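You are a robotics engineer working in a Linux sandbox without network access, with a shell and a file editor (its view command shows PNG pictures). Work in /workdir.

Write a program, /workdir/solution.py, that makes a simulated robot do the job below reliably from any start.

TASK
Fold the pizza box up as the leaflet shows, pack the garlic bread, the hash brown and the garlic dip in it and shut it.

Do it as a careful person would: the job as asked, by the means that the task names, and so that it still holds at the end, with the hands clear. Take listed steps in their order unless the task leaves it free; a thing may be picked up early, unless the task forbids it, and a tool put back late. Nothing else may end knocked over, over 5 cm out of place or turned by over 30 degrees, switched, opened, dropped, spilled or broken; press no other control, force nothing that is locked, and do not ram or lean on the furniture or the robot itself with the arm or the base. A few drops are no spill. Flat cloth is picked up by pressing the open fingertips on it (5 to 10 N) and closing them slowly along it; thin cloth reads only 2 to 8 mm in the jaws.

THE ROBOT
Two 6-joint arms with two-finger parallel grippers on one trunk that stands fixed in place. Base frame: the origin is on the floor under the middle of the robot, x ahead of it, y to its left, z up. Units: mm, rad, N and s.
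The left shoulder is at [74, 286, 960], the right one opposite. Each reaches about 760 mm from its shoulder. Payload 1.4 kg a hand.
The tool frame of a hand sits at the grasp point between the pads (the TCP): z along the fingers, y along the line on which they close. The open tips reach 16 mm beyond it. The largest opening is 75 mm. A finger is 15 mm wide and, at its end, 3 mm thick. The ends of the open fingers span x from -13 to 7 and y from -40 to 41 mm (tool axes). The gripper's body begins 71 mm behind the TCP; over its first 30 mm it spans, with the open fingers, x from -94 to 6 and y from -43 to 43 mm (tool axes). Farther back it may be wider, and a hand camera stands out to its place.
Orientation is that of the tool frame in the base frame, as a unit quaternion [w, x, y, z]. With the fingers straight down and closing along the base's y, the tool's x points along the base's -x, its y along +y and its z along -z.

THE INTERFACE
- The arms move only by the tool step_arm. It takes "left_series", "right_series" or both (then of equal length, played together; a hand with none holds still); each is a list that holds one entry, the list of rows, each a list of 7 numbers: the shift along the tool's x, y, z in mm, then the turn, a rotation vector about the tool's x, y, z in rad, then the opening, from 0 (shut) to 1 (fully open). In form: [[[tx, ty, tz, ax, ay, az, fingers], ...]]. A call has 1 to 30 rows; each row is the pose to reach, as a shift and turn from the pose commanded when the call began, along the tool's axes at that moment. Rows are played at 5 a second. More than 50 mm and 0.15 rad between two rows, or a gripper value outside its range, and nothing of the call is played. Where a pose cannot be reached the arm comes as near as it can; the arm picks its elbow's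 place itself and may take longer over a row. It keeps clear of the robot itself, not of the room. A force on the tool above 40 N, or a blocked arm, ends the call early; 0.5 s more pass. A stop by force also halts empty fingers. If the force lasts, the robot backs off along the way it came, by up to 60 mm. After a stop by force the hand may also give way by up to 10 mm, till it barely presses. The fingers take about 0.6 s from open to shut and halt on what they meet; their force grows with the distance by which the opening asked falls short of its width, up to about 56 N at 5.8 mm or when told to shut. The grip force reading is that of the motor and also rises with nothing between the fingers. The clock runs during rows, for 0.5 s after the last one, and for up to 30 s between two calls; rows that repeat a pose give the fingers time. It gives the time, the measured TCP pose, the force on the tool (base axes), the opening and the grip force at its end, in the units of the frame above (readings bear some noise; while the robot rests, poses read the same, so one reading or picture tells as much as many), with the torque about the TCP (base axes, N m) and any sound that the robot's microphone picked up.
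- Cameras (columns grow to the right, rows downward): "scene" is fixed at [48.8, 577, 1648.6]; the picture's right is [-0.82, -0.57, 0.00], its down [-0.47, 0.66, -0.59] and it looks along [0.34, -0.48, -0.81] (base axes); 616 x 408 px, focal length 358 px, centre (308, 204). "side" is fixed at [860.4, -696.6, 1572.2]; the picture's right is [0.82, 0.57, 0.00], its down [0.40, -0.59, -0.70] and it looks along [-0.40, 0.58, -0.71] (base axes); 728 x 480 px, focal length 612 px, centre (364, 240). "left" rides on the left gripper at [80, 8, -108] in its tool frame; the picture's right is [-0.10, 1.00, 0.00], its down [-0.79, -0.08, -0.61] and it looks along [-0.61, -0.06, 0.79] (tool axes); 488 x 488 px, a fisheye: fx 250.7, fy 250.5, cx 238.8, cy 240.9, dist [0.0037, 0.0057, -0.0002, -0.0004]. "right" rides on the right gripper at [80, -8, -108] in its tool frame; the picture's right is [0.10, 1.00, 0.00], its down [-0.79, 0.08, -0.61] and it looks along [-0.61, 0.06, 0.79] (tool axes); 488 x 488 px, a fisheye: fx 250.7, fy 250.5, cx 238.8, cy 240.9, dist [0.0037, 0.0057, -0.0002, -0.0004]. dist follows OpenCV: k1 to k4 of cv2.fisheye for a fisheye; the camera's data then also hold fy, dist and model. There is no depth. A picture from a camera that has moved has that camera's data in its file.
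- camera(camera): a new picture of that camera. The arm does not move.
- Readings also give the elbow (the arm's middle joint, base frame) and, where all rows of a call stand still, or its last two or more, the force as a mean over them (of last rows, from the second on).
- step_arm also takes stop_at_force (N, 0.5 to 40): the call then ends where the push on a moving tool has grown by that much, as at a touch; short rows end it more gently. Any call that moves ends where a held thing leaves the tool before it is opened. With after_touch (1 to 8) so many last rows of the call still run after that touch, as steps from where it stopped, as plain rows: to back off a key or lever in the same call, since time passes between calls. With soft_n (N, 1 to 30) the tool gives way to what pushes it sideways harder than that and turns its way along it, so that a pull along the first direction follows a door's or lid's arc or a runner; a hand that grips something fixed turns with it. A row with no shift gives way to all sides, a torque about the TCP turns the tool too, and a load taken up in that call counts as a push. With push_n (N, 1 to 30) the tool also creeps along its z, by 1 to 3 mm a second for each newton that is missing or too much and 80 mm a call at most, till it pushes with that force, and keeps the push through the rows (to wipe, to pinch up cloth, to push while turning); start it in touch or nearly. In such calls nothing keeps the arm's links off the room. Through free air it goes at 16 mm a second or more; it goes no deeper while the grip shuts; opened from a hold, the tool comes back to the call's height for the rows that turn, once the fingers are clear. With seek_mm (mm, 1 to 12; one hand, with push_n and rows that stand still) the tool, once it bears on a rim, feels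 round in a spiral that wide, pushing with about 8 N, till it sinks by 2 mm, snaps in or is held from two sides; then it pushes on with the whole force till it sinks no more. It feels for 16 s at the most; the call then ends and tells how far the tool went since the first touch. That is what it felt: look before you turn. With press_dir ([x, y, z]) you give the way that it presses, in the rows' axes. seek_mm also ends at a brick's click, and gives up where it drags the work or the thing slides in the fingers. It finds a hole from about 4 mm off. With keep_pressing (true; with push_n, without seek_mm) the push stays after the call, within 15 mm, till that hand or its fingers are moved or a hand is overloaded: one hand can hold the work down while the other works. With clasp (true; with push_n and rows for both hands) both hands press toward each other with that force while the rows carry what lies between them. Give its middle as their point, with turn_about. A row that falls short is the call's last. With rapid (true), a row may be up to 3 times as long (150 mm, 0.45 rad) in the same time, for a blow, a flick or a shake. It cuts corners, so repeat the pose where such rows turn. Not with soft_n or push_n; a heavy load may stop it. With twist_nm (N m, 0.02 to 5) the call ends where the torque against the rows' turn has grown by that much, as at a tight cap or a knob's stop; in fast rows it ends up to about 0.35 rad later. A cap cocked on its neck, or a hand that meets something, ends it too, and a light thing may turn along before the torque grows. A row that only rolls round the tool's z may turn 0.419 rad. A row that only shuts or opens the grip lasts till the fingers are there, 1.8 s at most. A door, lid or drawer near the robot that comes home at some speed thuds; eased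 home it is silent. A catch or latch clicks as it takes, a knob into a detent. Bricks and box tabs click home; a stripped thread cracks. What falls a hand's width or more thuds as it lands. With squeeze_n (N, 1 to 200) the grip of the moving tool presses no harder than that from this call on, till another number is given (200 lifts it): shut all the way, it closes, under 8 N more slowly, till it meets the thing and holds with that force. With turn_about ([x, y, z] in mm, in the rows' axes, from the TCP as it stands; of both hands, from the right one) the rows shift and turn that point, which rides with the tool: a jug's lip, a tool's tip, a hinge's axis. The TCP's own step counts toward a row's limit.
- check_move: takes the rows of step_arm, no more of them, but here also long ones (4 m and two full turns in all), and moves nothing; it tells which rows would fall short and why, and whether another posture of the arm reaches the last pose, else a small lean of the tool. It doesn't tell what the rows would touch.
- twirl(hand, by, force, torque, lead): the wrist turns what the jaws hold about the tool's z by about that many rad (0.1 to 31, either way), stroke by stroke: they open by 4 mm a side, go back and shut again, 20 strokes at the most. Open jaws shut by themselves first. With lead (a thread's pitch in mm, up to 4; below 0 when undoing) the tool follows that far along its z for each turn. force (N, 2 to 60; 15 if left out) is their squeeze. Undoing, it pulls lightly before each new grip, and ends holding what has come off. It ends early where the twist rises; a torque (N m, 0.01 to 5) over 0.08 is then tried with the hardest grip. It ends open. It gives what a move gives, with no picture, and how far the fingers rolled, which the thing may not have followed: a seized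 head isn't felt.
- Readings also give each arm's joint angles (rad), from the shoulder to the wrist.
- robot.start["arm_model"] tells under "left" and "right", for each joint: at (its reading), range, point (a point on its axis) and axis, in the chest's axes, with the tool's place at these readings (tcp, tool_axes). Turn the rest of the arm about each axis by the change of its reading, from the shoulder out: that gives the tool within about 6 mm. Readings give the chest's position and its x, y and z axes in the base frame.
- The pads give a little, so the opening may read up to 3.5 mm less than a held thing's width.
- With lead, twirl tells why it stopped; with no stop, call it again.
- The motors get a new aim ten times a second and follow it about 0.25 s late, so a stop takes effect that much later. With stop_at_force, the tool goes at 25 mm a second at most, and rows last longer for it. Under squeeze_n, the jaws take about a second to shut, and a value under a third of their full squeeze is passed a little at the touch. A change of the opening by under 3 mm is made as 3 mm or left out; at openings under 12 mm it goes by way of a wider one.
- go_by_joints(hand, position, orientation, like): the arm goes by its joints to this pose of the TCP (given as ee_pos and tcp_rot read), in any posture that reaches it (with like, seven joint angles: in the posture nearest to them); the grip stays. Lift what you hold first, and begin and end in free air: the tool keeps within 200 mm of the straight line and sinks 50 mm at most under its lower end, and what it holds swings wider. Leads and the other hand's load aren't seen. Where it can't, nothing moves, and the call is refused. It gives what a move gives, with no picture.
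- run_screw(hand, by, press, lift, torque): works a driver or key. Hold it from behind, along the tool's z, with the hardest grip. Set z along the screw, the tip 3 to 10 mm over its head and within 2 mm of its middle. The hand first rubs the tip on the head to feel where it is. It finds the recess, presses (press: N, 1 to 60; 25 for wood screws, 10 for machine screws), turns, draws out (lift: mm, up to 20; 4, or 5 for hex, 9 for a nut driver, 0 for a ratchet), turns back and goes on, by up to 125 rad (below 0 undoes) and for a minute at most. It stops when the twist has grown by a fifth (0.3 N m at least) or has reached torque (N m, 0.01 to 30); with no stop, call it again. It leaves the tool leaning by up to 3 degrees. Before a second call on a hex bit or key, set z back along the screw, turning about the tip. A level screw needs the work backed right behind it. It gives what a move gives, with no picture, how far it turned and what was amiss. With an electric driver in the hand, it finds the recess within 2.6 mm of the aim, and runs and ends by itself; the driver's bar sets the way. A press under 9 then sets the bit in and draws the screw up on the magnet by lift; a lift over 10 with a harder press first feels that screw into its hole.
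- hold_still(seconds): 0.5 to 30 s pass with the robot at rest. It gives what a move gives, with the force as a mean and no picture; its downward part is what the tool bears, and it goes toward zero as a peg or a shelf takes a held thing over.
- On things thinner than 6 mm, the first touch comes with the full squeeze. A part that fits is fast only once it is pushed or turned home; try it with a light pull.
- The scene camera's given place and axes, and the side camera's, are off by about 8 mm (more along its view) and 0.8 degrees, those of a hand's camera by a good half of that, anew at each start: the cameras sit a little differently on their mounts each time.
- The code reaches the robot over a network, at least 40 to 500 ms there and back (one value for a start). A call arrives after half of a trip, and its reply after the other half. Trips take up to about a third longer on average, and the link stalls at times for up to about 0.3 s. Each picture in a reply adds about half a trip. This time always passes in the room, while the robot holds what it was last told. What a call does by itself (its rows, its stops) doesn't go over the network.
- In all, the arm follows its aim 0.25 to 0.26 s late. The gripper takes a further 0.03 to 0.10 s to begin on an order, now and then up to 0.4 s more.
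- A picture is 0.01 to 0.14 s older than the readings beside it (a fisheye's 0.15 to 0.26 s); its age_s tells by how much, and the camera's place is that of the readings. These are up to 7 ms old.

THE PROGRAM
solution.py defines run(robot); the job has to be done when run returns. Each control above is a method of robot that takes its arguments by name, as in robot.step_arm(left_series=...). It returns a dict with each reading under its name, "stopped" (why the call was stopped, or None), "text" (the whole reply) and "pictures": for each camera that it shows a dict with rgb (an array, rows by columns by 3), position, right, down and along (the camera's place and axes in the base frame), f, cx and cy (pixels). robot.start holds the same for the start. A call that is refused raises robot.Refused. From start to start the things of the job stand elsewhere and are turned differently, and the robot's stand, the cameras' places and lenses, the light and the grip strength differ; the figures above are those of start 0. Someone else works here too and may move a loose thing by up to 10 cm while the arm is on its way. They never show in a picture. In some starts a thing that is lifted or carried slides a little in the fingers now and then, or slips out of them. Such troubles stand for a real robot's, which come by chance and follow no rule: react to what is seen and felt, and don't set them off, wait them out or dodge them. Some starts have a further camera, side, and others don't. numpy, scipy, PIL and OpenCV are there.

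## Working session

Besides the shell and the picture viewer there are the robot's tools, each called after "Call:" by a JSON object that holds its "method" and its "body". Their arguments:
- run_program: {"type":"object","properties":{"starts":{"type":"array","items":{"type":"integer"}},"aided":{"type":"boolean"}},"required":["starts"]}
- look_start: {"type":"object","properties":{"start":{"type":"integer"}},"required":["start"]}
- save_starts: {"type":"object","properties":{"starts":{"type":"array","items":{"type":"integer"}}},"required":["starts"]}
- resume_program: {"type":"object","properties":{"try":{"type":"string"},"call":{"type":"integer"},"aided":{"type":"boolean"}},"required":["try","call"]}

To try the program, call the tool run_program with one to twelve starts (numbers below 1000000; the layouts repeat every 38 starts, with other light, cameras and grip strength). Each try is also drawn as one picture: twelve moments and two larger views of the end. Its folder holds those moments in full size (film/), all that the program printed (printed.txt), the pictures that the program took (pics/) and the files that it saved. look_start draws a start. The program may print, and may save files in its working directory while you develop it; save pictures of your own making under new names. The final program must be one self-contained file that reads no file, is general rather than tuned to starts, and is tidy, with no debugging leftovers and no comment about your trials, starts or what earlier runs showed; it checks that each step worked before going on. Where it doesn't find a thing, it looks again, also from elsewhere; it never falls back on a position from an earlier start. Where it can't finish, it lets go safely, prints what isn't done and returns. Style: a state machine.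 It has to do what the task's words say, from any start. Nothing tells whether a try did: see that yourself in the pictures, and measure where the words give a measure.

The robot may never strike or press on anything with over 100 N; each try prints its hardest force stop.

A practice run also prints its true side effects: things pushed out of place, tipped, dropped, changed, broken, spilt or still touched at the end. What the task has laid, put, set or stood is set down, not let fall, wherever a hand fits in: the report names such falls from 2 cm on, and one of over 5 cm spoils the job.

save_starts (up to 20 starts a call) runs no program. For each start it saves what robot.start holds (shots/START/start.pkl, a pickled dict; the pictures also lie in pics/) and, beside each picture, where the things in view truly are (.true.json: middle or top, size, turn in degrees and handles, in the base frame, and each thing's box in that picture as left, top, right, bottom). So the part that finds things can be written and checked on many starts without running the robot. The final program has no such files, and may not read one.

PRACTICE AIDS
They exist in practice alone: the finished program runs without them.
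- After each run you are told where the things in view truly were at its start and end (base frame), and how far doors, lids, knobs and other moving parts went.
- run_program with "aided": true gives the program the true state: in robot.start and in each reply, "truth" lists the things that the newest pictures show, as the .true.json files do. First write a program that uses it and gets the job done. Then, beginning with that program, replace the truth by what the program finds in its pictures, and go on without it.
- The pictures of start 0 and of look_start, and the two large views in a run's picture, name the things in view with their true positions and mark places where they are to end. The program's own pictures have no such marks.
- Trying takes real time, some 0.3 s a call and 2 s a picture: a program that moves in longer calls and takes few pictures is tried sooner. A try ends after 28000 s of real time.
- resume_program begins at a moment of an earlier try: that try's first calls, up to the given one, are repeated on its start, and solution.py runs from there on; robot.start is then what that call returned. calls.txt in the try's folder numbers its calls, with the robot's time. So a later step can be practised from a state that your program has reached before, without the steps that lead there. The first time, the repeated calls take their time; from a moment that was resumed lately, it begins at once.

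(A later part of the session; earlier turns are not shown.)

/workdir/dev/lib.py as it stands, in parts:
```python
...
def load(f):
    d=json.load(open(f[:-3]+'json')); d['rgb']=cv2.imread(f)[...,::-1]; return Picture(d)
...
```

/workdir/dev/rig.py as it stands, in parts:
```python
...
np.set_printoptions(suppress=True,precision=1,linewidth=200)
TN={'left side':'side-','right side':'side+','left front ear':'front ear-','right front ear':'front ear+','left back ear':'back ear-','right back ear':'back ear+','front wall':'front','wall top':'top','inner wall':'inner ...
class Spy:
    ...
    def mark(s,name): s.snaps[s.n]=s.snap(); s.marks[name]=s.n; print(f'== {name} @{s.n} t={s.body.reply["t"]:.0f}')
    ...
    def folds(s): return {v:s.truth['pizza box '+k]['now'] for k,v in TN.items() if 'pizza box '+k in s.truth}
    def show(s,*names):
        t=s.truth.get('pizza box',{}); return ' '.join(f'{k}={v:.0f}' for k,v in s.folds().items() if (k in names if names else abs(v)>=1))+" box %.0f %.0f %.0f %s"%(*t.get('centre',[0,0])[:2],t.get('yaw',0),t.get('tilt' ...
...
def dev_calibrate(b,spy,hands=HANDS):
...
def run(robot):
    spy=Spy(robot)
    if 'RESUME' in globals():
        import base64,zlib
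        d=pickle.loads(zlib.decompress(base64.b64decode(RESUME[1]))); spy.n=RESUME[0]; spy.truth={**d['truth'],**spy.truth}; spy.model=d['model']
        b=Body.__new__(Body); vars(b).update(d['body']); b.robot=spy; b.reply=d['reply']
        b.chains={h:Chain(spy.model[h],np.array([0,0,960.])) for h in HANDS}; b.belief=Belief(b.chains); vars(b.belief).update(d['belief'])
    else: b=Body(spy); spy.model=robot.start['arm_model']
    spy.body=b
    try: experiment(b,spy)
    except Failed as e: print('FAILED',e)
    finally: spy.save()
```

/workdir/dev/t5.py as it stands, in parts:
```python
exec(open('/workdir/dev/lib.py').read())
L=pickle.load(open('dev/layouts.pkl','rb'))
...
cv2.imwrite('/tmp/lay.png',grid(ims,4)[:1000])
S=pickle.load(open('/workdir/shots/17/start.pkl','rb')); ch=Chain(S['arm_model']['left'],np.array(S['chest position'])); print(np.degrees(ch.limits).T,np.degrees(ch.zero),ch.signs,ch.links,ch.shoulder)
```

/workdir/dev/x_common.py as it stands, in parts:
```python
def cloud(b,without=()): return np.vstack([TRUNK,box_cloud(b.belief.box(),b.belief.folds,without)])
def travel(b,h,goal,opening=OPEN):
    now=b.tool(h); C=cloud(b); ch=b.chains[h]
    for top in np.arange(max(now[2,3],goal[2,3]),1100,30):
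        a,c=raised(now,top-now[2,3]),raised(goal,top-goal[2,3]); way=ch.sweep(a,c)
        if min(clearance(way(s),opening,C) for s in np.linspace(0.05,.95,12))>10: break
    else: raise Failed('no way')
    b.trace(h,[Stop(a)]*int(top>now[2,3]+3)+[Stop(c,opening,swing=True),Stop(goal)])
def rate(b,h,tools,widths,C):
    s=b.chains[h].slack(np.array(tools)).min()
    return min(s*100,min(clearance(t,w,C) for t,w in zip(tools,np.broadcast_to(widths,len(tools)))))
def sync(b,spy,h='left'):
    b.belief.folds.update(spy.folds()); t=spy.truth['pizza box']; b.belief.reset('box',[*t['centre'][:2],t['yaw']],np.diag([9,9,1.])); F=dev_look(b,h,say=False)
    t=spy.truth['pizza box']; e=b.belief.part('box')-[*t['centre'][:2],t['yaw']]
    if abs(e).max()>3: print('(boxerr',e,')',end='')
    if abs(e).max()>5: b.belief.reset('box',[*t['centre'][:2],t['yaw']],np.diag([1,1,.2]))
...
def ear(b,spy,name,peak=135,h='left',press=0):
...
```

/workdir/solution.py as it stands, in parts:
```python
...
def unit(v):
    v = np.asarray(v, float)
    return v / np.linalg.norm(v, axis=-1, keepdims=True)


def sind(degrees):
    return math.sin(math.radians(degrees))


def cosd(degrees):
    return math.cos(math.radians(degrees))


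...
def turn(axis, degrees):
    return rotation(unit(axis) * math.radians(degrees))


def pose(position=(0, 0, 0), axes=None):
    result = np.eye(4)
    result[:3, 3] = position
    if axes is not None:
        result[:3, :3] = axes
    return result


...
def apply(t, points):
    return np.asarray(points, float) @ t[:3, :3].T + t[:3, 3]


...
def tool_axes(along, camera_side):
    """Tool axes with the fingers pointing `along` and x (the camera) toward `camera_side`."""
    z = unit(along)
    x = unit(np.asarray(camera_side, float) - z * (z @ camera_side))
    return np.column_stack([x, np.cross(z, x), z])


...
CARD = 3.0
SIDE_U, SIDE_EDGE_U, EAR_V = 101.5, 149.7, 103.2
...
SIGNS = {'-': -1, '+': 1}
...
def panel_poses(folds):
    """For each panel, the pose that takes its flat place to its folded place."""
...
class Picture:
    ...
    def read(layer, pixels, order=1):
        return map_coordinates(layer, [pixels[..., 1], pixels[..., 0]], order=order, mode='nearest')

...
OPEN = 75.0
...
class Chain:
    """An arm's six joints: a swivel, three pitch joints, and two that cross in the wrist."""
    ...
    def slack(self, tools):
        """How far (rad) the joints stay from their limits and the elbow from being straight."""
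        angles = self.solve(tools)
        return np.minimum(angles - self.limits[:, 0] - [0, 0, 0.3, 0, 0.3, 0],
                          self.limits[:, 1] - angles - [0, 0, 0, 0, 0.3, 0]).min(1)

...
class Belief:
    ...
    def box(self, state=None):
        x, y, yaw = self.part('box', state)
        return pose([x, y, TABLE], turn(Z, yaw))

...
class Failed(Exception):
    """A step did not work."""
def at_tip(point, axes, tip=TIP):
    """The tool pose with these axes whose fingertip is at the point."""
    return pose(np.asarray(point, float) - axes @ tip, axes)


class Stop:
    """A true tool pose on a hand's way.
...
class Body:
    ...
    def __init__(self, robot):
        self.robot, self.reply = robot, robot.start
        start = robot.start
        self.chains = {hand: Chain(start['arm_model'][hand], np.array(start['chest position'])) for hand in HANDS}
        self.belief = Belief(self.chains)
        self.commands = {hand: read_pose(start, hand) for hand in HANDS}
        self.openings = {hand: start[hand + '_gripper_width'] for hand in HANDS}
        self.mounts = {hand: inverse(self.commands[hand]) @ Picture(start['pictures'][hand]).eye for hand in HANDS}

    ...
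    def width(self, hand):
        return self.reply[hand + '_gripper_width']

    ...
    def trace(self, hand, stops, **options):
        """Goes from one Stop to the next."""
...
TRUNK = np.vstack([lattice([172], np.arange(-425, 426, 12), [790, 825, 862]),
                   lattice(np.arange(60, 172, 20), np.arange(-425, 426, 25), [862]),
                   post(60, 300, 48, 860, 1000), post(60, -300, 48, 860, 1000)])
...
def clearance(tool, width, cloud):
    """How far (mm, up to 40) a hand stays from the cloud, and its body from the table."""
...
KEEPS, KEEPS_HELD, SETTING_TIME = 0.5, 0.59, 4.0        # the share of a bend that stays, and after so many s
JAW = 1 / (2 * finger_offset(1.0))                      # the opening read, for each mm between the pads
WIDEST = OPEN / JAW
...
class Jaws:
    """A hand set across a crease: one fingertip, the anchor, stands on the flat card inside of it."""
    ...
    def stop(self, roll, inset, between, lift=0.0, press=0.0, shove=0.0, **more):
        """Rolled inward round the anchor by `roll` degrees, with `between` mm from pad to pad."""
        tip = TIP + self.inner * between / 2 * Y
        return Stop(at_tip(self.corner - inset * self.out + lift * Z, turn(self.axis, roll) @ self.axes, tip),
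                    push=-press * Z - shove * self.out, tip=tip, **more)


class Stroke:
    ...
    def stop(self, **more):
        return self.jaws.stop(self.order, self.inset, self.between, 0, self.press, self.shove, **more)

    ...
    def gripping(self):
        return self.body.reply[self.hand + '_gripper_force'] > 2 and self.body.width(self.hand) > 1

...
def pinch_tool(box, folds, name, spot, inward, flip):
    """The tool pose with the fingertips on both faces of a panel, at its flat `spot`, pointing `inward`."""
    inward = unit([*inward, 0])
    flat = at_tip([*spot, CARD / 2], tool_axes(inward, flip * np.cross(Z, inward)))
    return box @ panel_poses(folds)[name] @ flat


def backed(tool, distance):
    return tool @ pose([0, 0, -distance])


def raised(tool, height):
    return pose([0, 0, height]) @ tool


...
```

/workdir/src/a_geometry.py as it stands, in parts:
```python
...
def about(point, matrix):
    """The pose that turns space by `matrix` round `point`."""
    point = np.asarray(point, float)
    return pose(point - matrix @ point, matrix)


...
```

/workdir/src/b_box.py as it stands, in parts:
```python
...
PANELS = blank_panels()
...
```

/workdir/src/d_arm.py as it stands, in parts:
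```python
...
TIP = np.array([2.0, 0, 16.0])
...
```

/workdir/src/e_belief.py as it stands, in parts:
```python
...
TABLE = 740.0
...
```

View /tmp/lay.png

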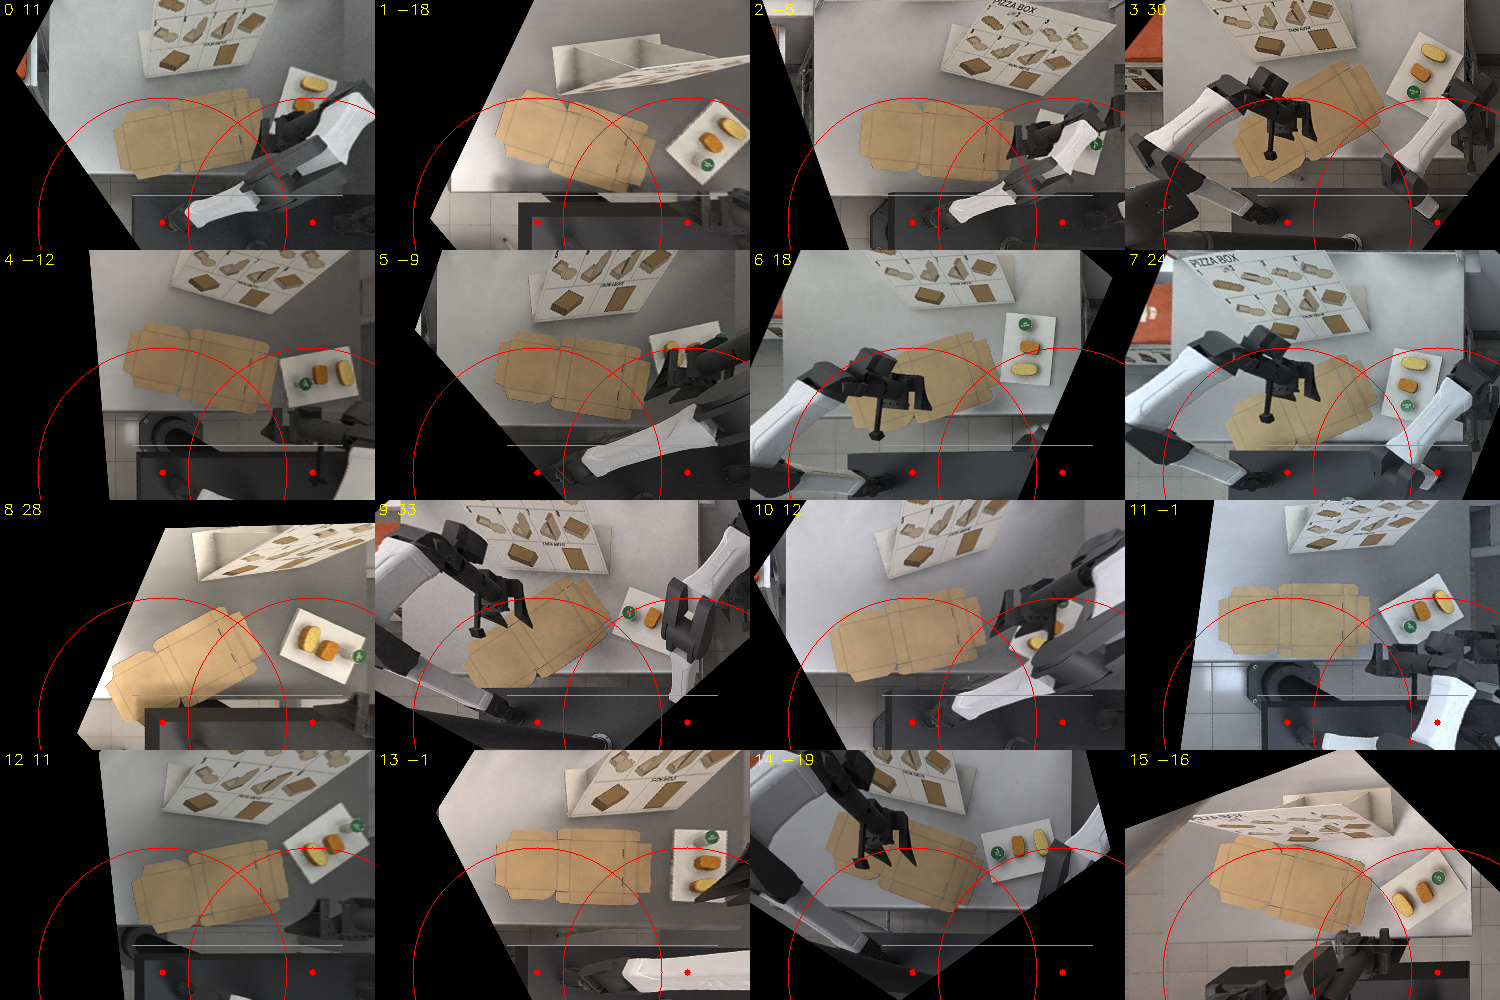

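```bash
cd /workdir
cat > dev/x_new.py <<'E'
def ear_lift(B,name,flip,top=42):
    """stops of the stroke that lifts a flat ear"""
    J=Jaws(B,name,0,flip); J.corner=J.corner-4*SIGNS[name[-1]]*B[:3,0]
    L=(162.7 if 'front' in name else 158.3)-EAR_V
    return J,L
def do_ear_lift(b,spy,h,name,flip,top=42,squeeze=8,press=15):
    J,L=ear_lift(b.belief.box(),name,flip); travel(b,h,J.stop(0,10,75,60).tool); sync(b,spy,h); J,L=ear_lift(b.belief.box(),name,flip)
    inset=WIDEST-6-L; w=inset+L-1; st=J.stop
    b.trace(h,[st(-3.5,inset,w+7,9,opening=OPEN),st(-3.5,inset,w+7,5),st(-3.5,inset,w+7,0,2,rows=2),st(-3.5,inset,w,0,2,opening=w*JAW,rows=2),st(-3.5,inset,w,0,press,rows=2),st(-3.5,inset,w,0,press,opening=0,rows=3)],squeeze_n=squeeze)
    print(' took w%.1f g%.0f'%(b.width(h),b.reply[h+'_gripper_force']),b.load(h)[:3],end='')
    def between(r):
        a=math.asin(min(1,(inset*sind(r)+2)/L)); return inset*cosd(r)+L*math.cos(a)
    b.trace(h,[st(r,inset,between(r),0,press) for r in [0,4,8,*np.linspace(14,top,5)]]+[st(top,inset,between(top),0,press)],squeeze_n=squeeze)
    print(' bent',spy.show(name),'w%.1f g%.0f'%(b.width(h),b.reply[h+'_gripper_force']),b.load(h)[:3],end='')
    b.trace(h,[st(top,inset,WIDEST,3,0,opening=OPEN,rows=2),st(top*.7,inset+5,WIDEST,12),st(0,inset+10,WIDEST,50)])
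    sync(b,spy,h); print(' ->',spy.show(name))
def edge_tool(B,name,ear,side,flip):
    sg=SIGNS[name[-1]]; way=-1 if 'front' in name else 1
    flat=at_tip([sg*126.5,way*(EAR_V+33*cosd(ear)),5.5],tool_axes(-Z,flip*Y))
    return B@panel_poses({'side'+name[-1]:side})['side'+name[-1]]@flat
def do_edge_turn(b,spy,h,name,flip,top):
    side='side'+name[-1]; a=spy.folds()[name]; s=spy.folds()[side]
    T=lambda r:edge_tool(b.belief.box(),name,a,r,flip)
    travel(b,h,backed(T(s),60),66); sync(b,spy,h)
    b.trace(h,[Stop(backed(T(s),15)),Stop(T(s),rows=2),Stop(T(s),0)],squeeze_n=50)
    print(' edge w%.1f'%b.width(h),spy.show(name,side),end='')
    st=[Stop(T(r),push=-5*Z) for r in np.linspace(s,top,1+math.ceil((top-s)/6))[1:]]
    b.trace(h,st+st[-1:]*17); print(' bent',spy.show(name,side),'w%.1f'%b.width(h),b.load(h),end='')
    b.trace(h,[Stop(T(r)) for r in np.linspace(top,top/2,6)[1:]]+[Stop(T(top/2),66),Stop(backed(T(top/2),20)),Stop(raised(backed(T(top/2),40),30))])
    sync(b,spy,h); print(' ->',spy.show(name,side))
def side_tool(B,side,angle,v,flip,s=14):
    sg=SIGNS[side[-1]]; return pinch_tool(B,{side:angle},side,(sg*(SIDE_U+s),v),(-sg,0),flip)
def do_side_turn(b,spy,h,side,v,flip,first,top):
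    T=lambda r:side_tool(b.belief.box(),side,r,v,flip); ears=['front ear'+side[-1],'back ear'+side[-1]]
    travel(b,h,backed(T(first),60),OPEN); sync(b,spy,h)
    b.trace(h,[Stop(backed(T(first),15)),Stop(T(first),rows=2),Stop(T(first),0),Stop(T(first),rows=3)],squeeze_n=200)
    print(' pinch w%.1f'%b.width(h),spy.show(side,*ears),end='')
    st=[Stop(T(r),push=-5*Z) for r in np.linspace(first,top,1+math.ceil((top-first)/7.5))[1:]]
    b.trace(h,st+st[-1:]*17); print(' bent',spy.show(side,*ears),'w%.1f'%b.width(h),b.load(h),end='')
    rest=KEEPS_HELD*top
    b.trace(h,[Stop(T(r)) for r in np.linspace(top,rest,9)[1:]]+[Stop(T(rest),40),Stop(backed(T(rest),60))])
    sync(b,spy,h); print(' ->',spy.show(side,*ears))
def do_drag(b,spy,h,goal):
    for k in range(3):
        B=b.belief.box(); way=np.r_[goal-B[:2,3],0]
        if np.linalg.norm(way)<12: break
        at=apply(B,[0,0,CARD])-np.clip(way/2,-60,60)*0; out=unit((at+way/2-b.chains[h].points[0])*[1,1,0]); R=tool_axes(-Z,-out); T=at_tip(at,R)
        travel(b,h,raised(T,40),OPEN); F=-10*Z+3*unit(way)
        b.trace(h,[Stop(raised(T,8)),Stop(T,push=-10*Z,rows=2),Stop(pose(way)@T,push=F,pace=20),Stop(pose(way)@T,push=-8*Z,rows=2),Stop(raised(pose(way)@T,80))])
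        sync(b,spy,h); print(' drag',spy.show('x'))
def best(b,h,options,poses,without):
    C=cloud(b,without); sc=[(rate(b,h,*zip(*poses(*o)),C),o) for o in options]; return max(sc)
def fold_side(b,spy,h,end):
    side='side'+end; name='front ear'+end; B=b.belief.box()
    def p1(f): J,L=ear_lift(B,name,f); return [(J.stop(r,10,70).tool,70) for r in(0,20,44)]
    s,(f,)=best(b,h,[(1,),(-1,)],p1,[name]); print(name,f,'%.0f'%s,end='')
    if spy.folds()[name]<15: do_ear_lift(b,spy,h,name,f); spy.mark('lift'+end)
    if spy.folds()[name]<15: raise Failed('ear')
    B=b.belief.box()
    for top in range(66,40,-3):
        s,(f,)=best(b,h,[(1,),(-1,)],lambda f:[(edge_tool(B,name,25,r,f),44) for r in(0,top/2,top+2)],[name,side,'back ear'+end])
        if s>3: break
    print('edge',f,top,'%.0f'%s,end=''); do_edge_turn(b,spy,h,name,f,top); spy.mark('edge'+end)
    B=b.belief.box(); a=spy.folds()[side]
    if a<20: raise Failed('edge')
    for first,top in sorted([(a+m,t) for m in(36,40,44,48,52) for t in(146,142,138,134,128)],key=lambda o:o[0]*2-o[1]):
        s,(f,)=best(b,h,[(1,),(-1,)],lambda f:[(backed(side_tool(B,side,first,-106,f),50),75),(side_tool(B,side,first,-106,f),75)]+[(side_tool(B,side,r,-106,f),3) for r in(100,top+2)],[name,side,'back ear'+end])
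        if s>3: break
    print('turn',f,'%.0f'%first,top,'%.0f'%s,end=''); do_side_turn(b,spy,h,side,-106,f,first,top); spy.mark(side)
E
cat > dev/mk <<'E'
#!/bin/bash
# dev/mk exp.py [run mark]
cat /workdir/src/*.py /workdir/dev/rig.py /workdir/dev/x_common.py /workdir/dev/x_new.py "$1" > /workdir/solution.py
if [ -n "$2" ]; then python3 - "$2" "$3" >> /workdir/solution.py <<'P'
import sys,pickle,base64,zlib,glob
D=pickle.load(open(glob.glob(f'/workdir/runs/{sys.argv[1]}*/log.pkl')[0],'rb')); n=int(sys.argv[2])
print('RESUME=',(n,base64.b64encode(zlib.compress(D['snaps'][n]))))
P
fi
E
cat > dev/t6.py <<'E'
exec(open('/workdir/dev/lib.py').read()); exec(open('/workdir/dev/x_new.py').read())
S=pickle.load(open('/workdir/shots/17/start.pkl','rb')); ch=Chain(S['arm_model']['left'],np.array(S['chest position']))
def ok(T,w): return ch.slack(T[None])[0]>0.03 and clearance(T,w,TRUNK)>3
def upto(f,rs):
    last=None
    for r in rs:
        if not f(r): break
        last=r
    return last
for end in '+-':
  for y in (200,280,360):
    for yaw in(-25,0,25):
        row=[]
        for x in range(320,461,35):
            B=pose([x,y,740],turn(Z,yaw))
            e=max(upto(lambda r:ok(edge_tool(B,'front ear'+end,25,r,f),44),range(0,72,3)) or 0 for f in(1,-1))
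            p=max(((upto(lambda r:ok(side_tool(B,'side'+end,r,-106,f),3),range(100,152,3)) or 0),(upto(lambda r:ok(side_tool(B,'side'+end,r,-106,f),75) and ok(backed(side_tool(B,'side'+end,r,-106,f),40),75),range(100,45,-3)) or 999)) if 0 else (-(upto(lambda r:ok(side_tool(B,'side'+end,r,-106,f),75) and ok(backed(side_tool(B,'side'+end,r,-106,f),40),75),range(100,45,-3)) or 999),(upto(lambda r:ok(side_tool(B,'side'+end,r,-106,f),3),range(100,152,3)) or 0)) for f in(1,-1))
            row.append('%2d:%3d-%3d'%(e,-p[0],p[1]))
        print(end,y,'%3d'%yaw,' | '.join(row))
E
python3 dev/t6.py
```

```text
+ 200 -25 54: 70-142 | 60: 73-145 | 66: 79-148 | 69: 82-148 | 69: 88-148
+ 200   0 57: 70-103 | 69: 76-145 | 69: 79-148 | 69: 85-148 |  0: 91-148
+ 200  25 69: 76-148 | 69: 82-148 |  0: 91-148 |  0:100-148 |  0:999-  0
+ 280 -25 54: 64-142 | 60: 70-145 | 63: 73-148 | 66: 79-148 | 69: 82-148
+ 280   0 57: 67-142 | 69: 73-148 | 69: 76-148 | 69: 82-148 |  0: 88-148
+ 280  25 69: 73-148 | 69: 79-148 |  0: 85-148 |  0: 94-148 |  0:100-148
+ 360 -25 54: 58-133 | 60: 64-145 | 63: 67-145 | 66: 73-148 | 69: 79-148
+ 360   0 57: 67-142 | 66: 70-148 | 69: 76-148 | 69: 82-148 | 69: 88-148
+ 360  25 69: 67-148 | 69: 73-148 | 69: 79-148 | 69: 85-148 |  0: 91-148
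- 200 -25  0:999-  0 |  0:100-145 |  0: 82-139 | 48: 64-133 | 42: 52-127
- 200   0  0:999-145 | 48: 85-139 | 42: 64-133 | 39: 52-127 | 33: 46-121
- 200  25 54: 70-145 | 48: 58-139 | 39: 46-130 | 33: 46-121 | 21: 46-112
- 280 -25  0:999-  0 |  0:100-148 |  0: 82-145 | 51: 64-139 | 48: 52-133
- 280   0  0:999-148 | 54: 85-145 | 48: 64-136 | 45: 52-130 | 42: 46-124
- 280  25 57: 70-148 | 51: 58-139 | 45: 49-133 | 36: 46-127 | 30: 46-118
- 360 -25  0:999-  0 |  0:100-148 |  0: 82-148 | 57: 64-142 | 51: 52-136
- 360   0  0:999-148 | 60: 85-148 | 54: 64-139 | 48: 52-133 | 42: 46-127
- 360  25 57: 73-148 | 51: 58-139 | 45: 49-133 | 39: 46-127 | 33: 46-121
```

```bash
cd /workdir; cat > dev/e21.py <<'E'
def experiment(b,spy):
    dev_calibrate(b,spy,['left']); spy.mark('cal')
    do_drag(b,spy,'left',np.array([355,300.])); spy.mark('drag')
    fold_side(b,spy,'left','+')
    do_drag(b,spy,'left',np.array([405,330.])); spy.mark('drag')
    fold_side(b,spy,'left','-')
E
dev/mk dev/e21.py; python3 dev/fake.py 35
```

```text
box [405. 235. -11.]  box 405 235 -11 
== cal @5 t=12
 drag  box 405 235 -11 
 drag  box 405 235 -11 
 drag  box 405 235 -11 
== drag @11 t=27
front ear+ 1 -4LIMIT -0.0945188129890055
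LIMIT -0.0945188129890055
 took w0.0 g0 [0.7 0.2 0.3]LIMIT -0.0945188129890055
 bent front ear+=-0 box 405 235 -11  w0.0 g0 [0.7 0.2 0.3]LIMIT -0.0945188129890055
 -> front ear+=-0 box 405 235 -11 
== lift+ @15 t=37
FAILED ear
```

Call:
{"method": "run_program", "body": {"starts": [35,17], "aided": true}}

```text
start 35: the program ran to its end; ended at 60 s after 28 calls; force stops 1, the hardest at 52 N; side effects: order box right side is still touched; order box right front ear is still touched; picture: runs/030_start35/film.png
truly, at the start (base frame, mm): pizza box middle [405.0, 235.0, 741.0], turned -11.0 degrees; garlic bread middle [444.0, -226.0, 760.0], turned -170.0 degrees; pizza box inside top [406.0, 237.0, 743.0], turned -11.0 degrees; hash brown middle [444.0, -136.0, 759.0], turned -180.0 degrees; garlic dip middle [415.0, -56.0, 764.0], turned -162.0 degrees; pizza box left front ear middle [257.0, 129.0, 741.0], turned to -0.0 degrees (shut 90.0, open 0.0); pizza box front wall middle [380.0, 107.0, 741.0], turned to -0.0 degrees (shut 90.0, open 0.0); pizza box wall top middle [375.0, 80.0, 741.0], turned to 0.0 degrees (shut 90.0, open 0.0); pizza box inner wall middle [370.0, 53.0, 741.0], turned to 0.0 degrees (shut 90.0, open 0.0); pizza box left side middle [282.0, 259.0, 741.0], turned to 0.0 degrees (shut 90.0, open 0.0); pizza box right front ear middle [503.0, 81.0, 741.0], turned to -0.0 degrees (shut 90.0, open 0.0); order board middle [435.0, -142.0, 745.0], turned -174.0 degrees; pizza box right side middle [529.0, 211.0, 741.0], turned to 0.0 degrees (shut 90.0, open 0.0); pizza box left back ear middle [307.0, 387.0, 741.0], turned to 0.0 degrees (shut 90.0, open 0.0); pizza box back wall middle [431.0, 363.0, 741.0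], turned to -0.0 degrees (shut 90.0, open 0.0); pizza box right back ear middle [554.0, 339.0, 741.0], turned to 0.0 degrees (shut 90.0, open 0.0)
truly, at the end (base frame, mm): pizza box middle [341.0, 300.0, 742.0], turned -11.0 degrees; garlic bread middle [444.0, -226.0, 760.0], turned -170.0 degrees; pizza box inside top [342.0, 302.0, 743.0], turned -11.0 degrees; hash brown middle [444.0, -136.0, 759.0], turned -180.0 degrees; garlic dip middle [415.0, -56.0, 764.0], turned -162.0 degrees; pizza box right front ear middle [416.0, 151.0, 765.0], turned to 0.1 degrees (shut 90.0, open 0.0); pizza box right side middle [442.0, 281.0, 766.0], turned to 88.6 degrees (shut 90.0, open 0.0); pizza box front wall middle [317.0, 172.0, 742.0], turned to 0.4 degrees (shut 90.0, open 0.0); pizza box wall top middle [311.0, 145.0, 742.0], turned to 0.1 degrees (shut 90.0, open 0.0); pizza box inner wall middle [306.0, 119.0, 742.0], turned to -0.0 degrees (shut 90.0, open 0.0); pizza box right back ear middle [466.0, 409.0, 765.0], turned to 0.2 degrees (shut 90.0, open 0.0); pizza box left front ear middle [193.0, 194.0, 742.0], turned to 0.2 degrees (shut 90.0, open 0.0); pizza box left side middle [218.0, 324.0, 742.0], turned to 0.1 degrees (shut 90.0, open 0.0); pizza box back wall middle [366.0, 429.0, 742.0], turned to 0.0 degrees (shut 90.0, open 0.0); order board middle [435.0, -142.0, 745.0], turned -174.0 degrees; pizza box left back ear middle [243.0, 452.0, 742.0], turned to 0.1 degrees (shut 90.0, open 0.0)
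truly, parts that move: pizza box left front ear turns from 90 (shut) to 0 (open) degrees: -0 at the start, -0 to 0.2 on the way, 0.2 at the end; pizza box front wall turns from 90 (shut) to 0 (open) degrees: -0 at the start, -0 to 0.4 on the way, 0.4 at the end; pizza box wall top turns from 90 (shut) to 0 (open) degrees: 0 at the start, 0 to 0.1 on the way, 0.1 at the end; pizza box inner wall turns from 90 (shut) to 0 (open) degrees: 0 at the start, 0 to 0 on the way, -0 at the end; pizza box left side turns from 90 (shut) to 0 (open) degrees: 0 at the start, 0 to 0.1 on the way, 0.1 at the end; pizza box right front ear turns from 90 (shut) to 0 (open) degrees: -0 at the start, -0.8 to 49.5 on the way, 0.1 at the end; pizza box right side turns from 90 (shut) to 0 (open) degrees: 0 at the start, -0.1 to 88.6 on the way, 88.6 at the end; pizza box left back ear turns from 90 (shut) to 0 (open) degrees: 0 at the start, 0 to 0.1 on the way, 0.1 at the end
box [404.  235.4 -11.1]  box 405 235 -11 
== cal @9 t=14
 drag  box 363 296 -11 
== drag @12 t=20
front ear+ 1 40 took w63.8 g11 [ 0.1 -1.6 22.9] bent front ear+=50 box 363 294 -11  w59.4 g4 [ 1.2 -3.5 13.2] -> front ear+=21 box 363 297 -11 
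== lift+ @18 t=35
edge -1 60 4 edge w41.4 side+=0 front ear+=21 box 364 297 -10  bent side+=60 front ear+=18 box 365 297 -10  w41.4 [ 0.5 -0.9  6.7  0.1  0.2  0. ] -> side+=31 front ear+=18 box 366 297 -11 
== edge+ @24 t=52
turn 1 75 146 4 pinch w2.2 side+=70 front ear+=-1 back ear+=0 box 342 300 -11 FAILED the left arm stopped: stopped in row 5 (left hand): the force on the tool passed its limit at 52 N (the readings are from after the stop); the commanded pose is now the measured one

start 17: the program ran to its end; ended at 56 s after 28 calls; force stops 1, the hardest at 55 N; side effects: order box right side is still touched; order box right front ear is still touched; picture: runs/030_start17/film.png
truly, at the start (base frame, mm): pizza box middle [364.0, 249.0, 741.0], turned -5.0 degrees; garlic bread middle [362.0, -241.0, 760.0], turned -176.0 degrees; pizza box inside top [364.0, 250.0, 743.0], turned -5.0 degrees; hash brown middle [372.0, -151.0, 759.0], turned 174.0 degrees; garlic dip middle [353.0, -68.0, 764.0], turned -168.0 degrees; order board middle [362.0, -156.0, 745.0], turned 180.0 degrees; pizza box inner wall middle [347.0, 65.0, 741.0], turned to 0.0 degrees (shut 90.0, open 0.0); pizza box left front ear middle [227.0, 128.0, 741.0], turned to 0.0 degrees (shut 90.0, open 0.0); pizza box wall top middle [349.0, 91.0, 741.0], turned to -0.0 degrees (shut 90.0, open 0.0); pizza box front wall middle [352.0, 119.0, 741.0], turned to -0.0 degrees (shut 90.0, open 0.0); pizza box left side middle [238.0, 260.0, 741.0], turned to 0.0 degrees (shut 90.0, open 0.0); pizza box right front ear middle [477.0, 105.0, 741.0], turned to -0.0 degrees (shut 90.0, open 0.0); pizza box right side middle [489.0, 237.0, 741.0], turned to 0.0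 degrees (shut 90.0, open 0.0); pizza box left back ear middle [250.0, 390.0, 741.0], turned to 0.0 degrees (shut 90.0, open 0.0); pizza box back wall middle [375.0, 379.0, 741.0], turned to -0.0 degrees (shut 90.0, open 0.0); pizza box right back ear middle [500.0, 367.0, 741.0], turned to 0.0 degrees (shut 90.0, open 0.0)
truly, at the end (base frame, mm): pizza box middle [324.0, 299.0, 742.0], turned -5.0 degrees; garlic bread middle [362.0, -241.0, 760.0], turned -176.0 degrees; pizza box inside top [324.0, 301.0, 743.0], turned -5.0 degrees; hash brown middle [372.0, -151.0, 759.0], turned 174.0 degrees; garlic dip middle [353.0, -68.0, 764.0], turned -168.0 degrees; pizza box right front ear middle [411.0, 157.0, 765.0], turned to 0.8 degrees (shut 90.0, open 0.0); pizza box right side middle [424.0, 289.0, 766.0], turned to 90.6 degrees (shut 90.0, open 0.0); pizza box front wall middle [311.0, 169.0, 742.0], turned to 0.3 degrees (shut 90.0, open 0.0); pizza box wall top middle [308.0, 141.0, 742.0], turned to 0.0 degrees (shut 90.0, open 0.0); pizza box inner wall middle [306.0, 115.0, 742.0], turned to 0.0 degrees (shut 90.0, open 0.0); order board middle [362.0, -156.0, 745.0], turned 180.0 degrees; pizza box right back ear middle [437.0, 419.0, 766.0], turned to 0.1 degrees (shut 90.0, open 0.0); pizza box left front ear middle [186.0, 179.0, 742.0], turned to 0.1 degrees (shut 90.0, open 0.0); pizza box left side middle [199.0, 311.0, 742.0], turned to 0.1 degrees (shut 90.0, open 0.0); pizza box back wall middle [336.0, 429.0, 742.0], turned to -0.1 degrees (shut 90.0, open 0.0); pizza box leaflet middle [707.0, 274.0, 873.0], turned -81.0 degrees
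truly, parts that move: pizza box inner wall turns from 90 (shut) to 0 (open) degrees: 0 at the start, 0 to 0 on the way, 0 at the end; pizza box left front ear turns from 90 (shut) to 0 (open) degrees: 0 at the start, 0 to 0.1 on the way, 0.1 at the end; pizza box wall top turns from 90 (shut) to 0 (open) degrees: -0 at the start, -0 to -0 on the way, 0 at the end; pizza box front wall turns from 90 (shut) to 0 (open) degrees: -0 at the start, -0 to 0.3 on the way, 0.3 at the end; pizza box left side turns from 90 (shut) to 0 (open) degrees: 0 at the start, 0 to 0.1 on the way, 0.1 at the end; pizza box right front ear turns from 90 (shut) to 0 (open) degrees: -0 at the start, -0 to 45.4 on the way, 0.8 at the end; pizza box right side turns from 90 (shut) to 0 (open) degrees: 0 at the start, -0.1 to 90.7 on the way, 90.6 at the end; pizza box left back ear turns from 90 (shut) to 0 (open) degrees: 0 at the start, 0 to 0.1 on the way, 0.1 at the end
box [364.1 249.3  -5.1]  box 364 249 -5 
== cal @9 t=13
 drag  box 353 296 -5 
== drag @12 t=18
front ear+ 1 40 took w64.5 g7 [ 0.8 -1.5 16.8] bent front ear+=45 box 353 298 -4  w55.7 g4 [-1.4 -3.8 12.8] -> front ear+=18 box 353 299 -4 
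== lift+ @18 t=33
edge -1 57 18 edge w41.3 side+=-0 front ear+=18 box 353 299 -4  bent side+=56 front ear+=16 box 352 300 -5  w41.2 [ 1.3 -0.5  4.6  0.1  0.1 -0.1] -> side+=28 front ear+=16 box 352 299 -5 
== edge+ @24 t=49
turn 1 72 142 9 pinch w2.4 side+=66 front ear+=1 back ear+=0 box 324 299 -5 FAILED the left arm stopped: stopped in row 5 (left hand): the force on the tool passed its limit at 55 N (the readings are from after the stop); the commanded pose is now the measured one
```

```bash
cd /workdir; python3 dev/calls.py 030_start35 25 28 left side+; python3 dev/calls.py 030_start17 25 28 left side+; python3 - <<'E'
import pickle,glob
for r in('030_start35','030_start17'):
    D=pickle.load(open(f'/workdir/runs/{r}/log.pkl','rb'))
    for e in D['log'][-2:]: print(e['reply']['text'][:900]); print()
E
```

```text
25 84,-106,84 / 159,-105,65 z -14,0 w75 g0 F 2,-0,0 box 366,297,-11 31 
27 110,-106,35 / 112,-106,34 z -18,-1 w2 g52 F 4,3,22 box 342,300,-11 70 
28 100,-106,36 / 102,-106,36 z -1,-1 w2 g51 F -1,3,17 box 341,300,-11 89 STOP
25 88,-107,84 / 161,-106,60 z -18,0 w75 g0 F -2,1,-0 box 352,299,-5 28 
27 112,-106,31 / 114,-106,30 z -23,-2 w2 g56 F 2,1,14 box 324,299,-5 66 
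28 99,-106,33 / 102,-106,33 z 1,-2 w2 g56 F -1,3,15 box 324,299,-5 91 STOP
t: 57.9
left_ee_pos: [435.6, 174.4, 784.9]
left_tcp_rot: [-0.109, -0.617, 0.773, 0.099]
left_force: [4.9, 2.1, 21.6]
left_mean force: [3.99, 1.86, 20.81]
left_moment: [0.44, 0.35, -0.16]
left_gripper_width: 2.2
left_gripper_force: 52.0
left_joint angles: [0.195, 0.939, 0.0, 1.293, 1.203, 1.532, 1.536]
left_elbow: [288.9, 255.0, 1116.0]
right_ee_pos: [304.2, -137.3, 1002.2]
right_tcp_rot: [0.001, -0.002, 1.0, 0.003]
right_force: [-0.4, 0.4, -0.1]
right_mean force: [0.27, -0.06, -0.05]
right_moment: [-0.02, 0.02, -0.02]
right_gripper_width: 75.0
right_gripper_force: 0.1
right_joint angles: [0.511, 0.227, 0.0, 1.484, 1.428, 1.567, 0.508]
right_elbow: [129.1, -260.9, 1216.9]
left joints allow a turn about the tool's z of: [3.665, -0.349]
chest position: [0.0, 0.0, 959.9]
chest axes: [[1.0, 0.0, 0.0002], [0.0, 1.0, 0.0001], [-0.0002, -0.0001, 1.0]]

t: 59.5
left_ee_pos: [419.8, 176.8, 790.3]
left_tcp_rot: [-0.012, -0.62, 0.784, -0.019]
left_force: [-0.2, 2.9, 16.8]
left_moment: [0.25, 0.13, 0.04]
left_gripper_width: 2.2
left_gripper_force: 51.4
left_joint angles: [0.195, 0.609, 0.0, 1.829, 0.689, 1.529, 1.534]
left_elbow: [228.1, 266.9, 1177.0]
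right_ee_pos: [304.2, -137.2, 1002.2]
right_tcp_rot: [0.001, -0.002, 1.0, 0.003]
right_force: [0.4, 0.4, 0.6]
right_moment: [-0.05, 0.01, 0.01]
right_gripper_width: 75.0
right_gripper_force: 0.1
right_joint angles: [0.513, 0.227, 0.0, 1.484, 1.428, 1.567, 0.51]
right_elbow: [129.1, -260.9, 1216.9]
left joints allow a turn about the tool's z of: [3.665, -0.349]
chest position: [0.0, 0.1, 959.9]
chest axes: [[1.0, 0.0, 0.0002], [0.0, 1.0, 0.0001], [-0.0002, -0.0001, 1.0]]
stops so far: 1, the hardest at 52 N
stopped in row 5 (left hand): the force on the tool passed its limit at 52 N (the readi

t: 54.4
left_ee_pos: [435.6, 187.7, 782.8]
left_tcp_rot: [-0.161, -0.674, 0.709, 0.13]
left_force: [2.4, 0.4, 14.5]
left_mean force: [1.82, 1.5, 14.97]
left_moment: [0.19, 0.38, -0.09]
left_gripper_width: 2.4
left_gripper_force: 56.1
left_joint angles: [0.14, 1.023, 0.0, 1.182, 1.344, 1.482, 1.641]
left_elbow: [303.1, 266.0, 1097.0]
right_ee_pos: [318.0, -99.5, 952.9]
right_tcp_rot: [-0.003, 0.0, 1.0, -0.001]
right_force: [-0.9, 0.5, 0.3]
right_mean force: [0.05, -0.19, -0.09]
right_moment: [0.02, -0.02, -0.02]
right_gripper_width: 75.0
right_gripper_force: 0.0
right_joint angles: [0.586, 0.356, 0.0, 1.511, 1.279, 1.569, 0.585]
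right_elbow: [152.9, -238.2, 1206.9]
left joints allow a turn about the tool's z of: [3.84, -0.349]
chest position: [-0.2, -0.2, 959.9]
chest axes: [[1.0, 0.0, 0.0002], [0.0, 1.0, 0.0001], [-0.0002, -0.0001, 1.0]]

t: 56.0
left_ee_pos: [414.5, 188.2, 786.9]
left_tcp_rot: [-0.025, -0.68, 0.732, -0.026]
left_force: [-0.4, 3.2, 14.8]
left_moment: [0.1, 0.14, 0.0]
left_gripper_width: 2.2
left_gripper_force: 55.7
left_joint angles: [0.155, 0.579, 0.0, 1.906, 0.646, 1.499, 1.655]
left_elbow: [222.1, 274.9, 1181.0]
right_ee_pos: [317.9, -99.3, 952.9]
right_tcp_rot: [-0.003, -0.001, 1.0, -0.001]
right_force: [0.0, 0.4, 0.0]
right_moment: [0.01, 0.04, -0.03]
right_gripper_width: 75.0
right_gripper_force: 0.1
right_joint angles: [0.586, 0.356, 0.0, 1.511, 1.279, 1.569, 0.585]
right_elbow: [152.9, -238.2, 1206.9]
left joints allow a turn about the tool's z of: [3.84, -0.349]
chest position: [-0.2, -0.1, 959.9]
chest axes: [[1.0, 0.0, 0.0001], [0.0, 1.0, 0.0], [-0.0001, 0.0, 1.0]]
stops so far: 1, the hardest at 55 N
stopped in row 5 (left hand): the force on the tool passed its limit at 55 N (the readings are
```

View /workdir/runs/030_start35/film.png

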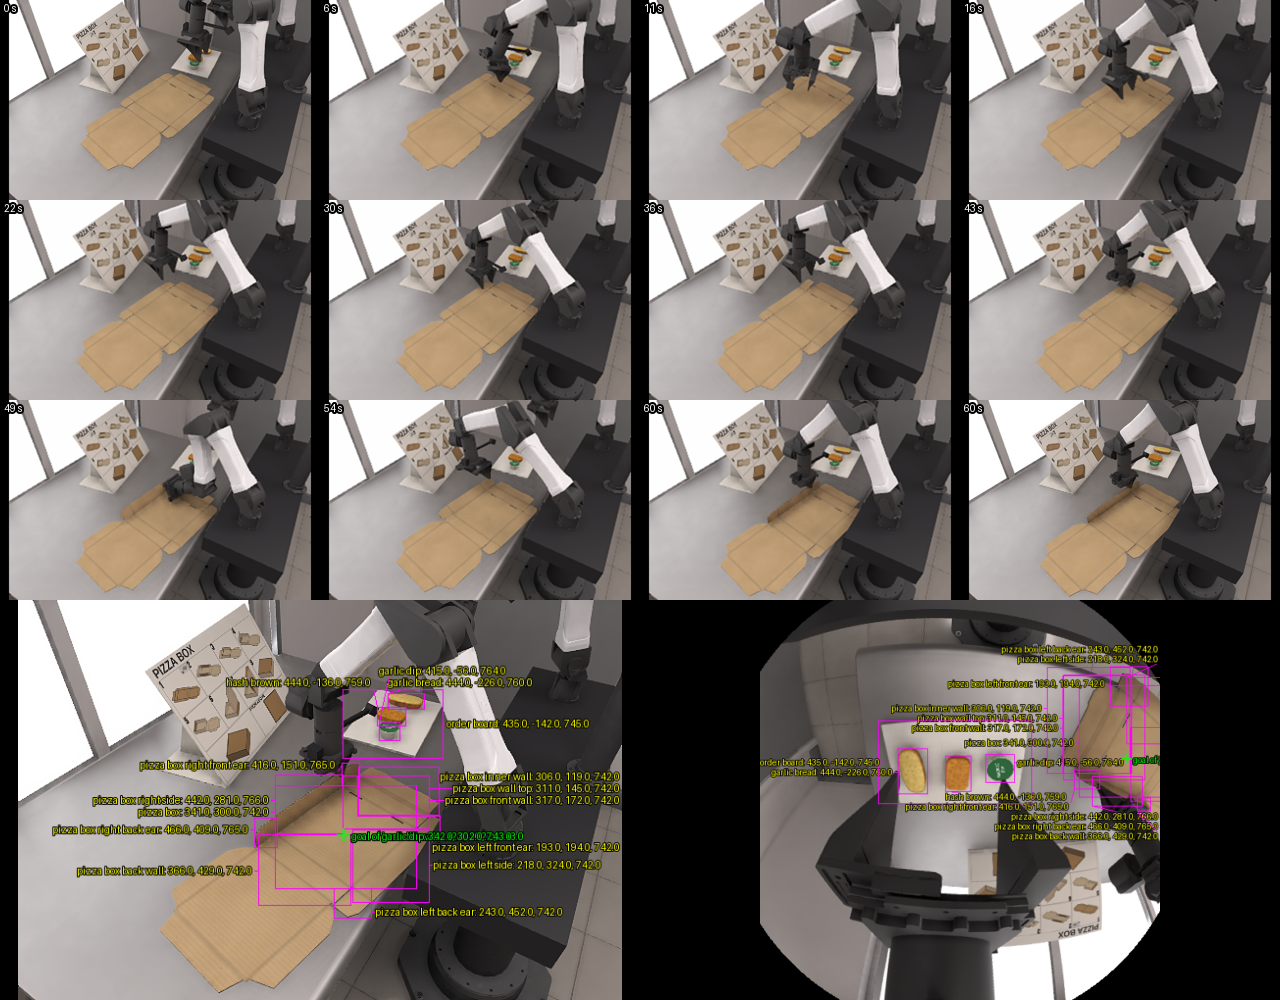

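```bash
cd /workdir; python3 - <<'E'
s=open('dev/x_new.py').read()
a=s.index('def do_side_turn'); z=s.index('def do_drag')
s=s[:a]+'''class Hold:
    """a panel pinched by its faces, its crease lying at `level`"""
    def __init__(s,b,h,axis,level=TABLE+CARD/2):
        s.b,s.h=b,h; T=s.T=b.tool(h); s.axis=unit(np.cross(Z,T[:3,1])); s.axis*=np.sign(s.axis@axis)
        up=unit(np.cross(s.axis,T[:3,1])); up*=np.sign(up[2]); tip=apply(T,TIP); s.depth=(tip[2]-level)/up[2]
        s.pivot=tip-up*s.depth; s.angle=math.degrees(math.atan2(up[2],up@np.cross(Z,s.axis)*-1*-1)) if 0 else math.degrees(math.atan2(up[2],up@np.cross(Z,s.axis)))
    def tool(s,a): return about(s.pivot,turn(s.axis,a-s.angle))@s.T
    def arc(s,a0,a1,press=0): return [Stop(s.tool(a),push=-press*Z) for a in np.linspace(a0,a1,1+math.ceil(abs(a1-a0)/7.5))[1:]]
def do_side_turn(b,spy,h,side,v,flip,first,top):
    T=lambda r,s=14:side_tool(b.belief.box(),side,r,v,flip,s); ears=['front ear'+side[-1],'back ear'+side[-1]]
    travel(b,h,backed(T(first),60),OPEN); sync(b,spy,h); B=b.belief.box()
    b.trace(h,[Stop(backed(T(first),15)),Stop(T(first),rows=2),Stop(T(first),50,rows=2),Stop(T(first),30,rows=3),Stop(T(first,23),0,rows=1),Stop(T(first,23),rows=2)],squeeze_n=200)
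    H=Hold(b,h,B[:3,:3]@PANELS[side].axis)
    print(' pinch w%.1f a%.0f s%.0f'%(b.width(h),H.angle,H.depth),b.load(h)[:3],spy.show(side,*ears),end='')
    st=H.arc(H.angle,top,5); b.trace(h,st+st[-1:]*17); print(' bent',spy.show(side,*ears),'w%.1f'%b.width(h),b.load(h),end='')
    rest=KEEPS_HELD*top
    b.trace(h,H.arc(top,rest)+[Stop(H.tool(rest),40),Stop(backed(H.tool(rest),60))])
    sync(b,spy,h); print(' ->',spy.show(side,*ears))
'''+s[z:]
s=s.replace("math.degrees(math.atan2(up[2],up@np.cross(Z,s.axis)*-1*-1)) if 0 else ","")
s=s.replace("""    if spy.folds()[name]<15: do_ear_lift(b,spy,h,name,f); spy.mark('lift'+end)
    if spy.folds()[name]<15: raise Failed('ear')""","""    if spy.folds()[name]<12: do_ear_lift(b,spy,h,name,f); spy.mark('lift'+end)
    if spy.folds()[name]<12: raise Failed('ear')""")
s=s.replace("print('edge',f,top,'%.0f'%s,end=''); do_edge_turn(b,spy,h,name,f,top); spy.mark('edge'+end)","print('edge',f,top,'%.0f'%s,end='')\n    if spy.folds()[side]<20: do_edge_turn(b,spy,h,name,f,top); spy.mark('edge'+end)")
s=s.replace("[(side_tool(B,side,r,-106,f),3) for r in(100,top+2)]","[(side_tool(B,side,r,-106,f,28),3) for r in(100,top+2)]")
open('dev/x_new.py','w').write(s)
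E
cat > dev/e22.py <<'E'
def experiment(b,spy):
    fold_side(b,spy,'left','+')
    do_drag(b,spy,'left',np.array([405,330.])); spy.mark('drag')
    fold_side(b,spy,'left','-')
    ear(b,spy,'front ear+',press=3); spy.mark('e1')
    ear(b,spy,'front ear-',press=3); spy.mark('e2')
E
dev/mk dev/e22.py 030_start35 24; python3 -c "
exec(open('/workdir/dev/lib.py').read())
for n in ('side+','side-','front'): print(PANELS[n].axis,np.cross(Z,PANELS[n].axis))"
```

```text
[-0. -1. -0.] [1. 0. 0.]
[0. 1. 0.] [-1.  0.  0.]
[-1. -0. -0.] [ 0. -1.  0.]
```

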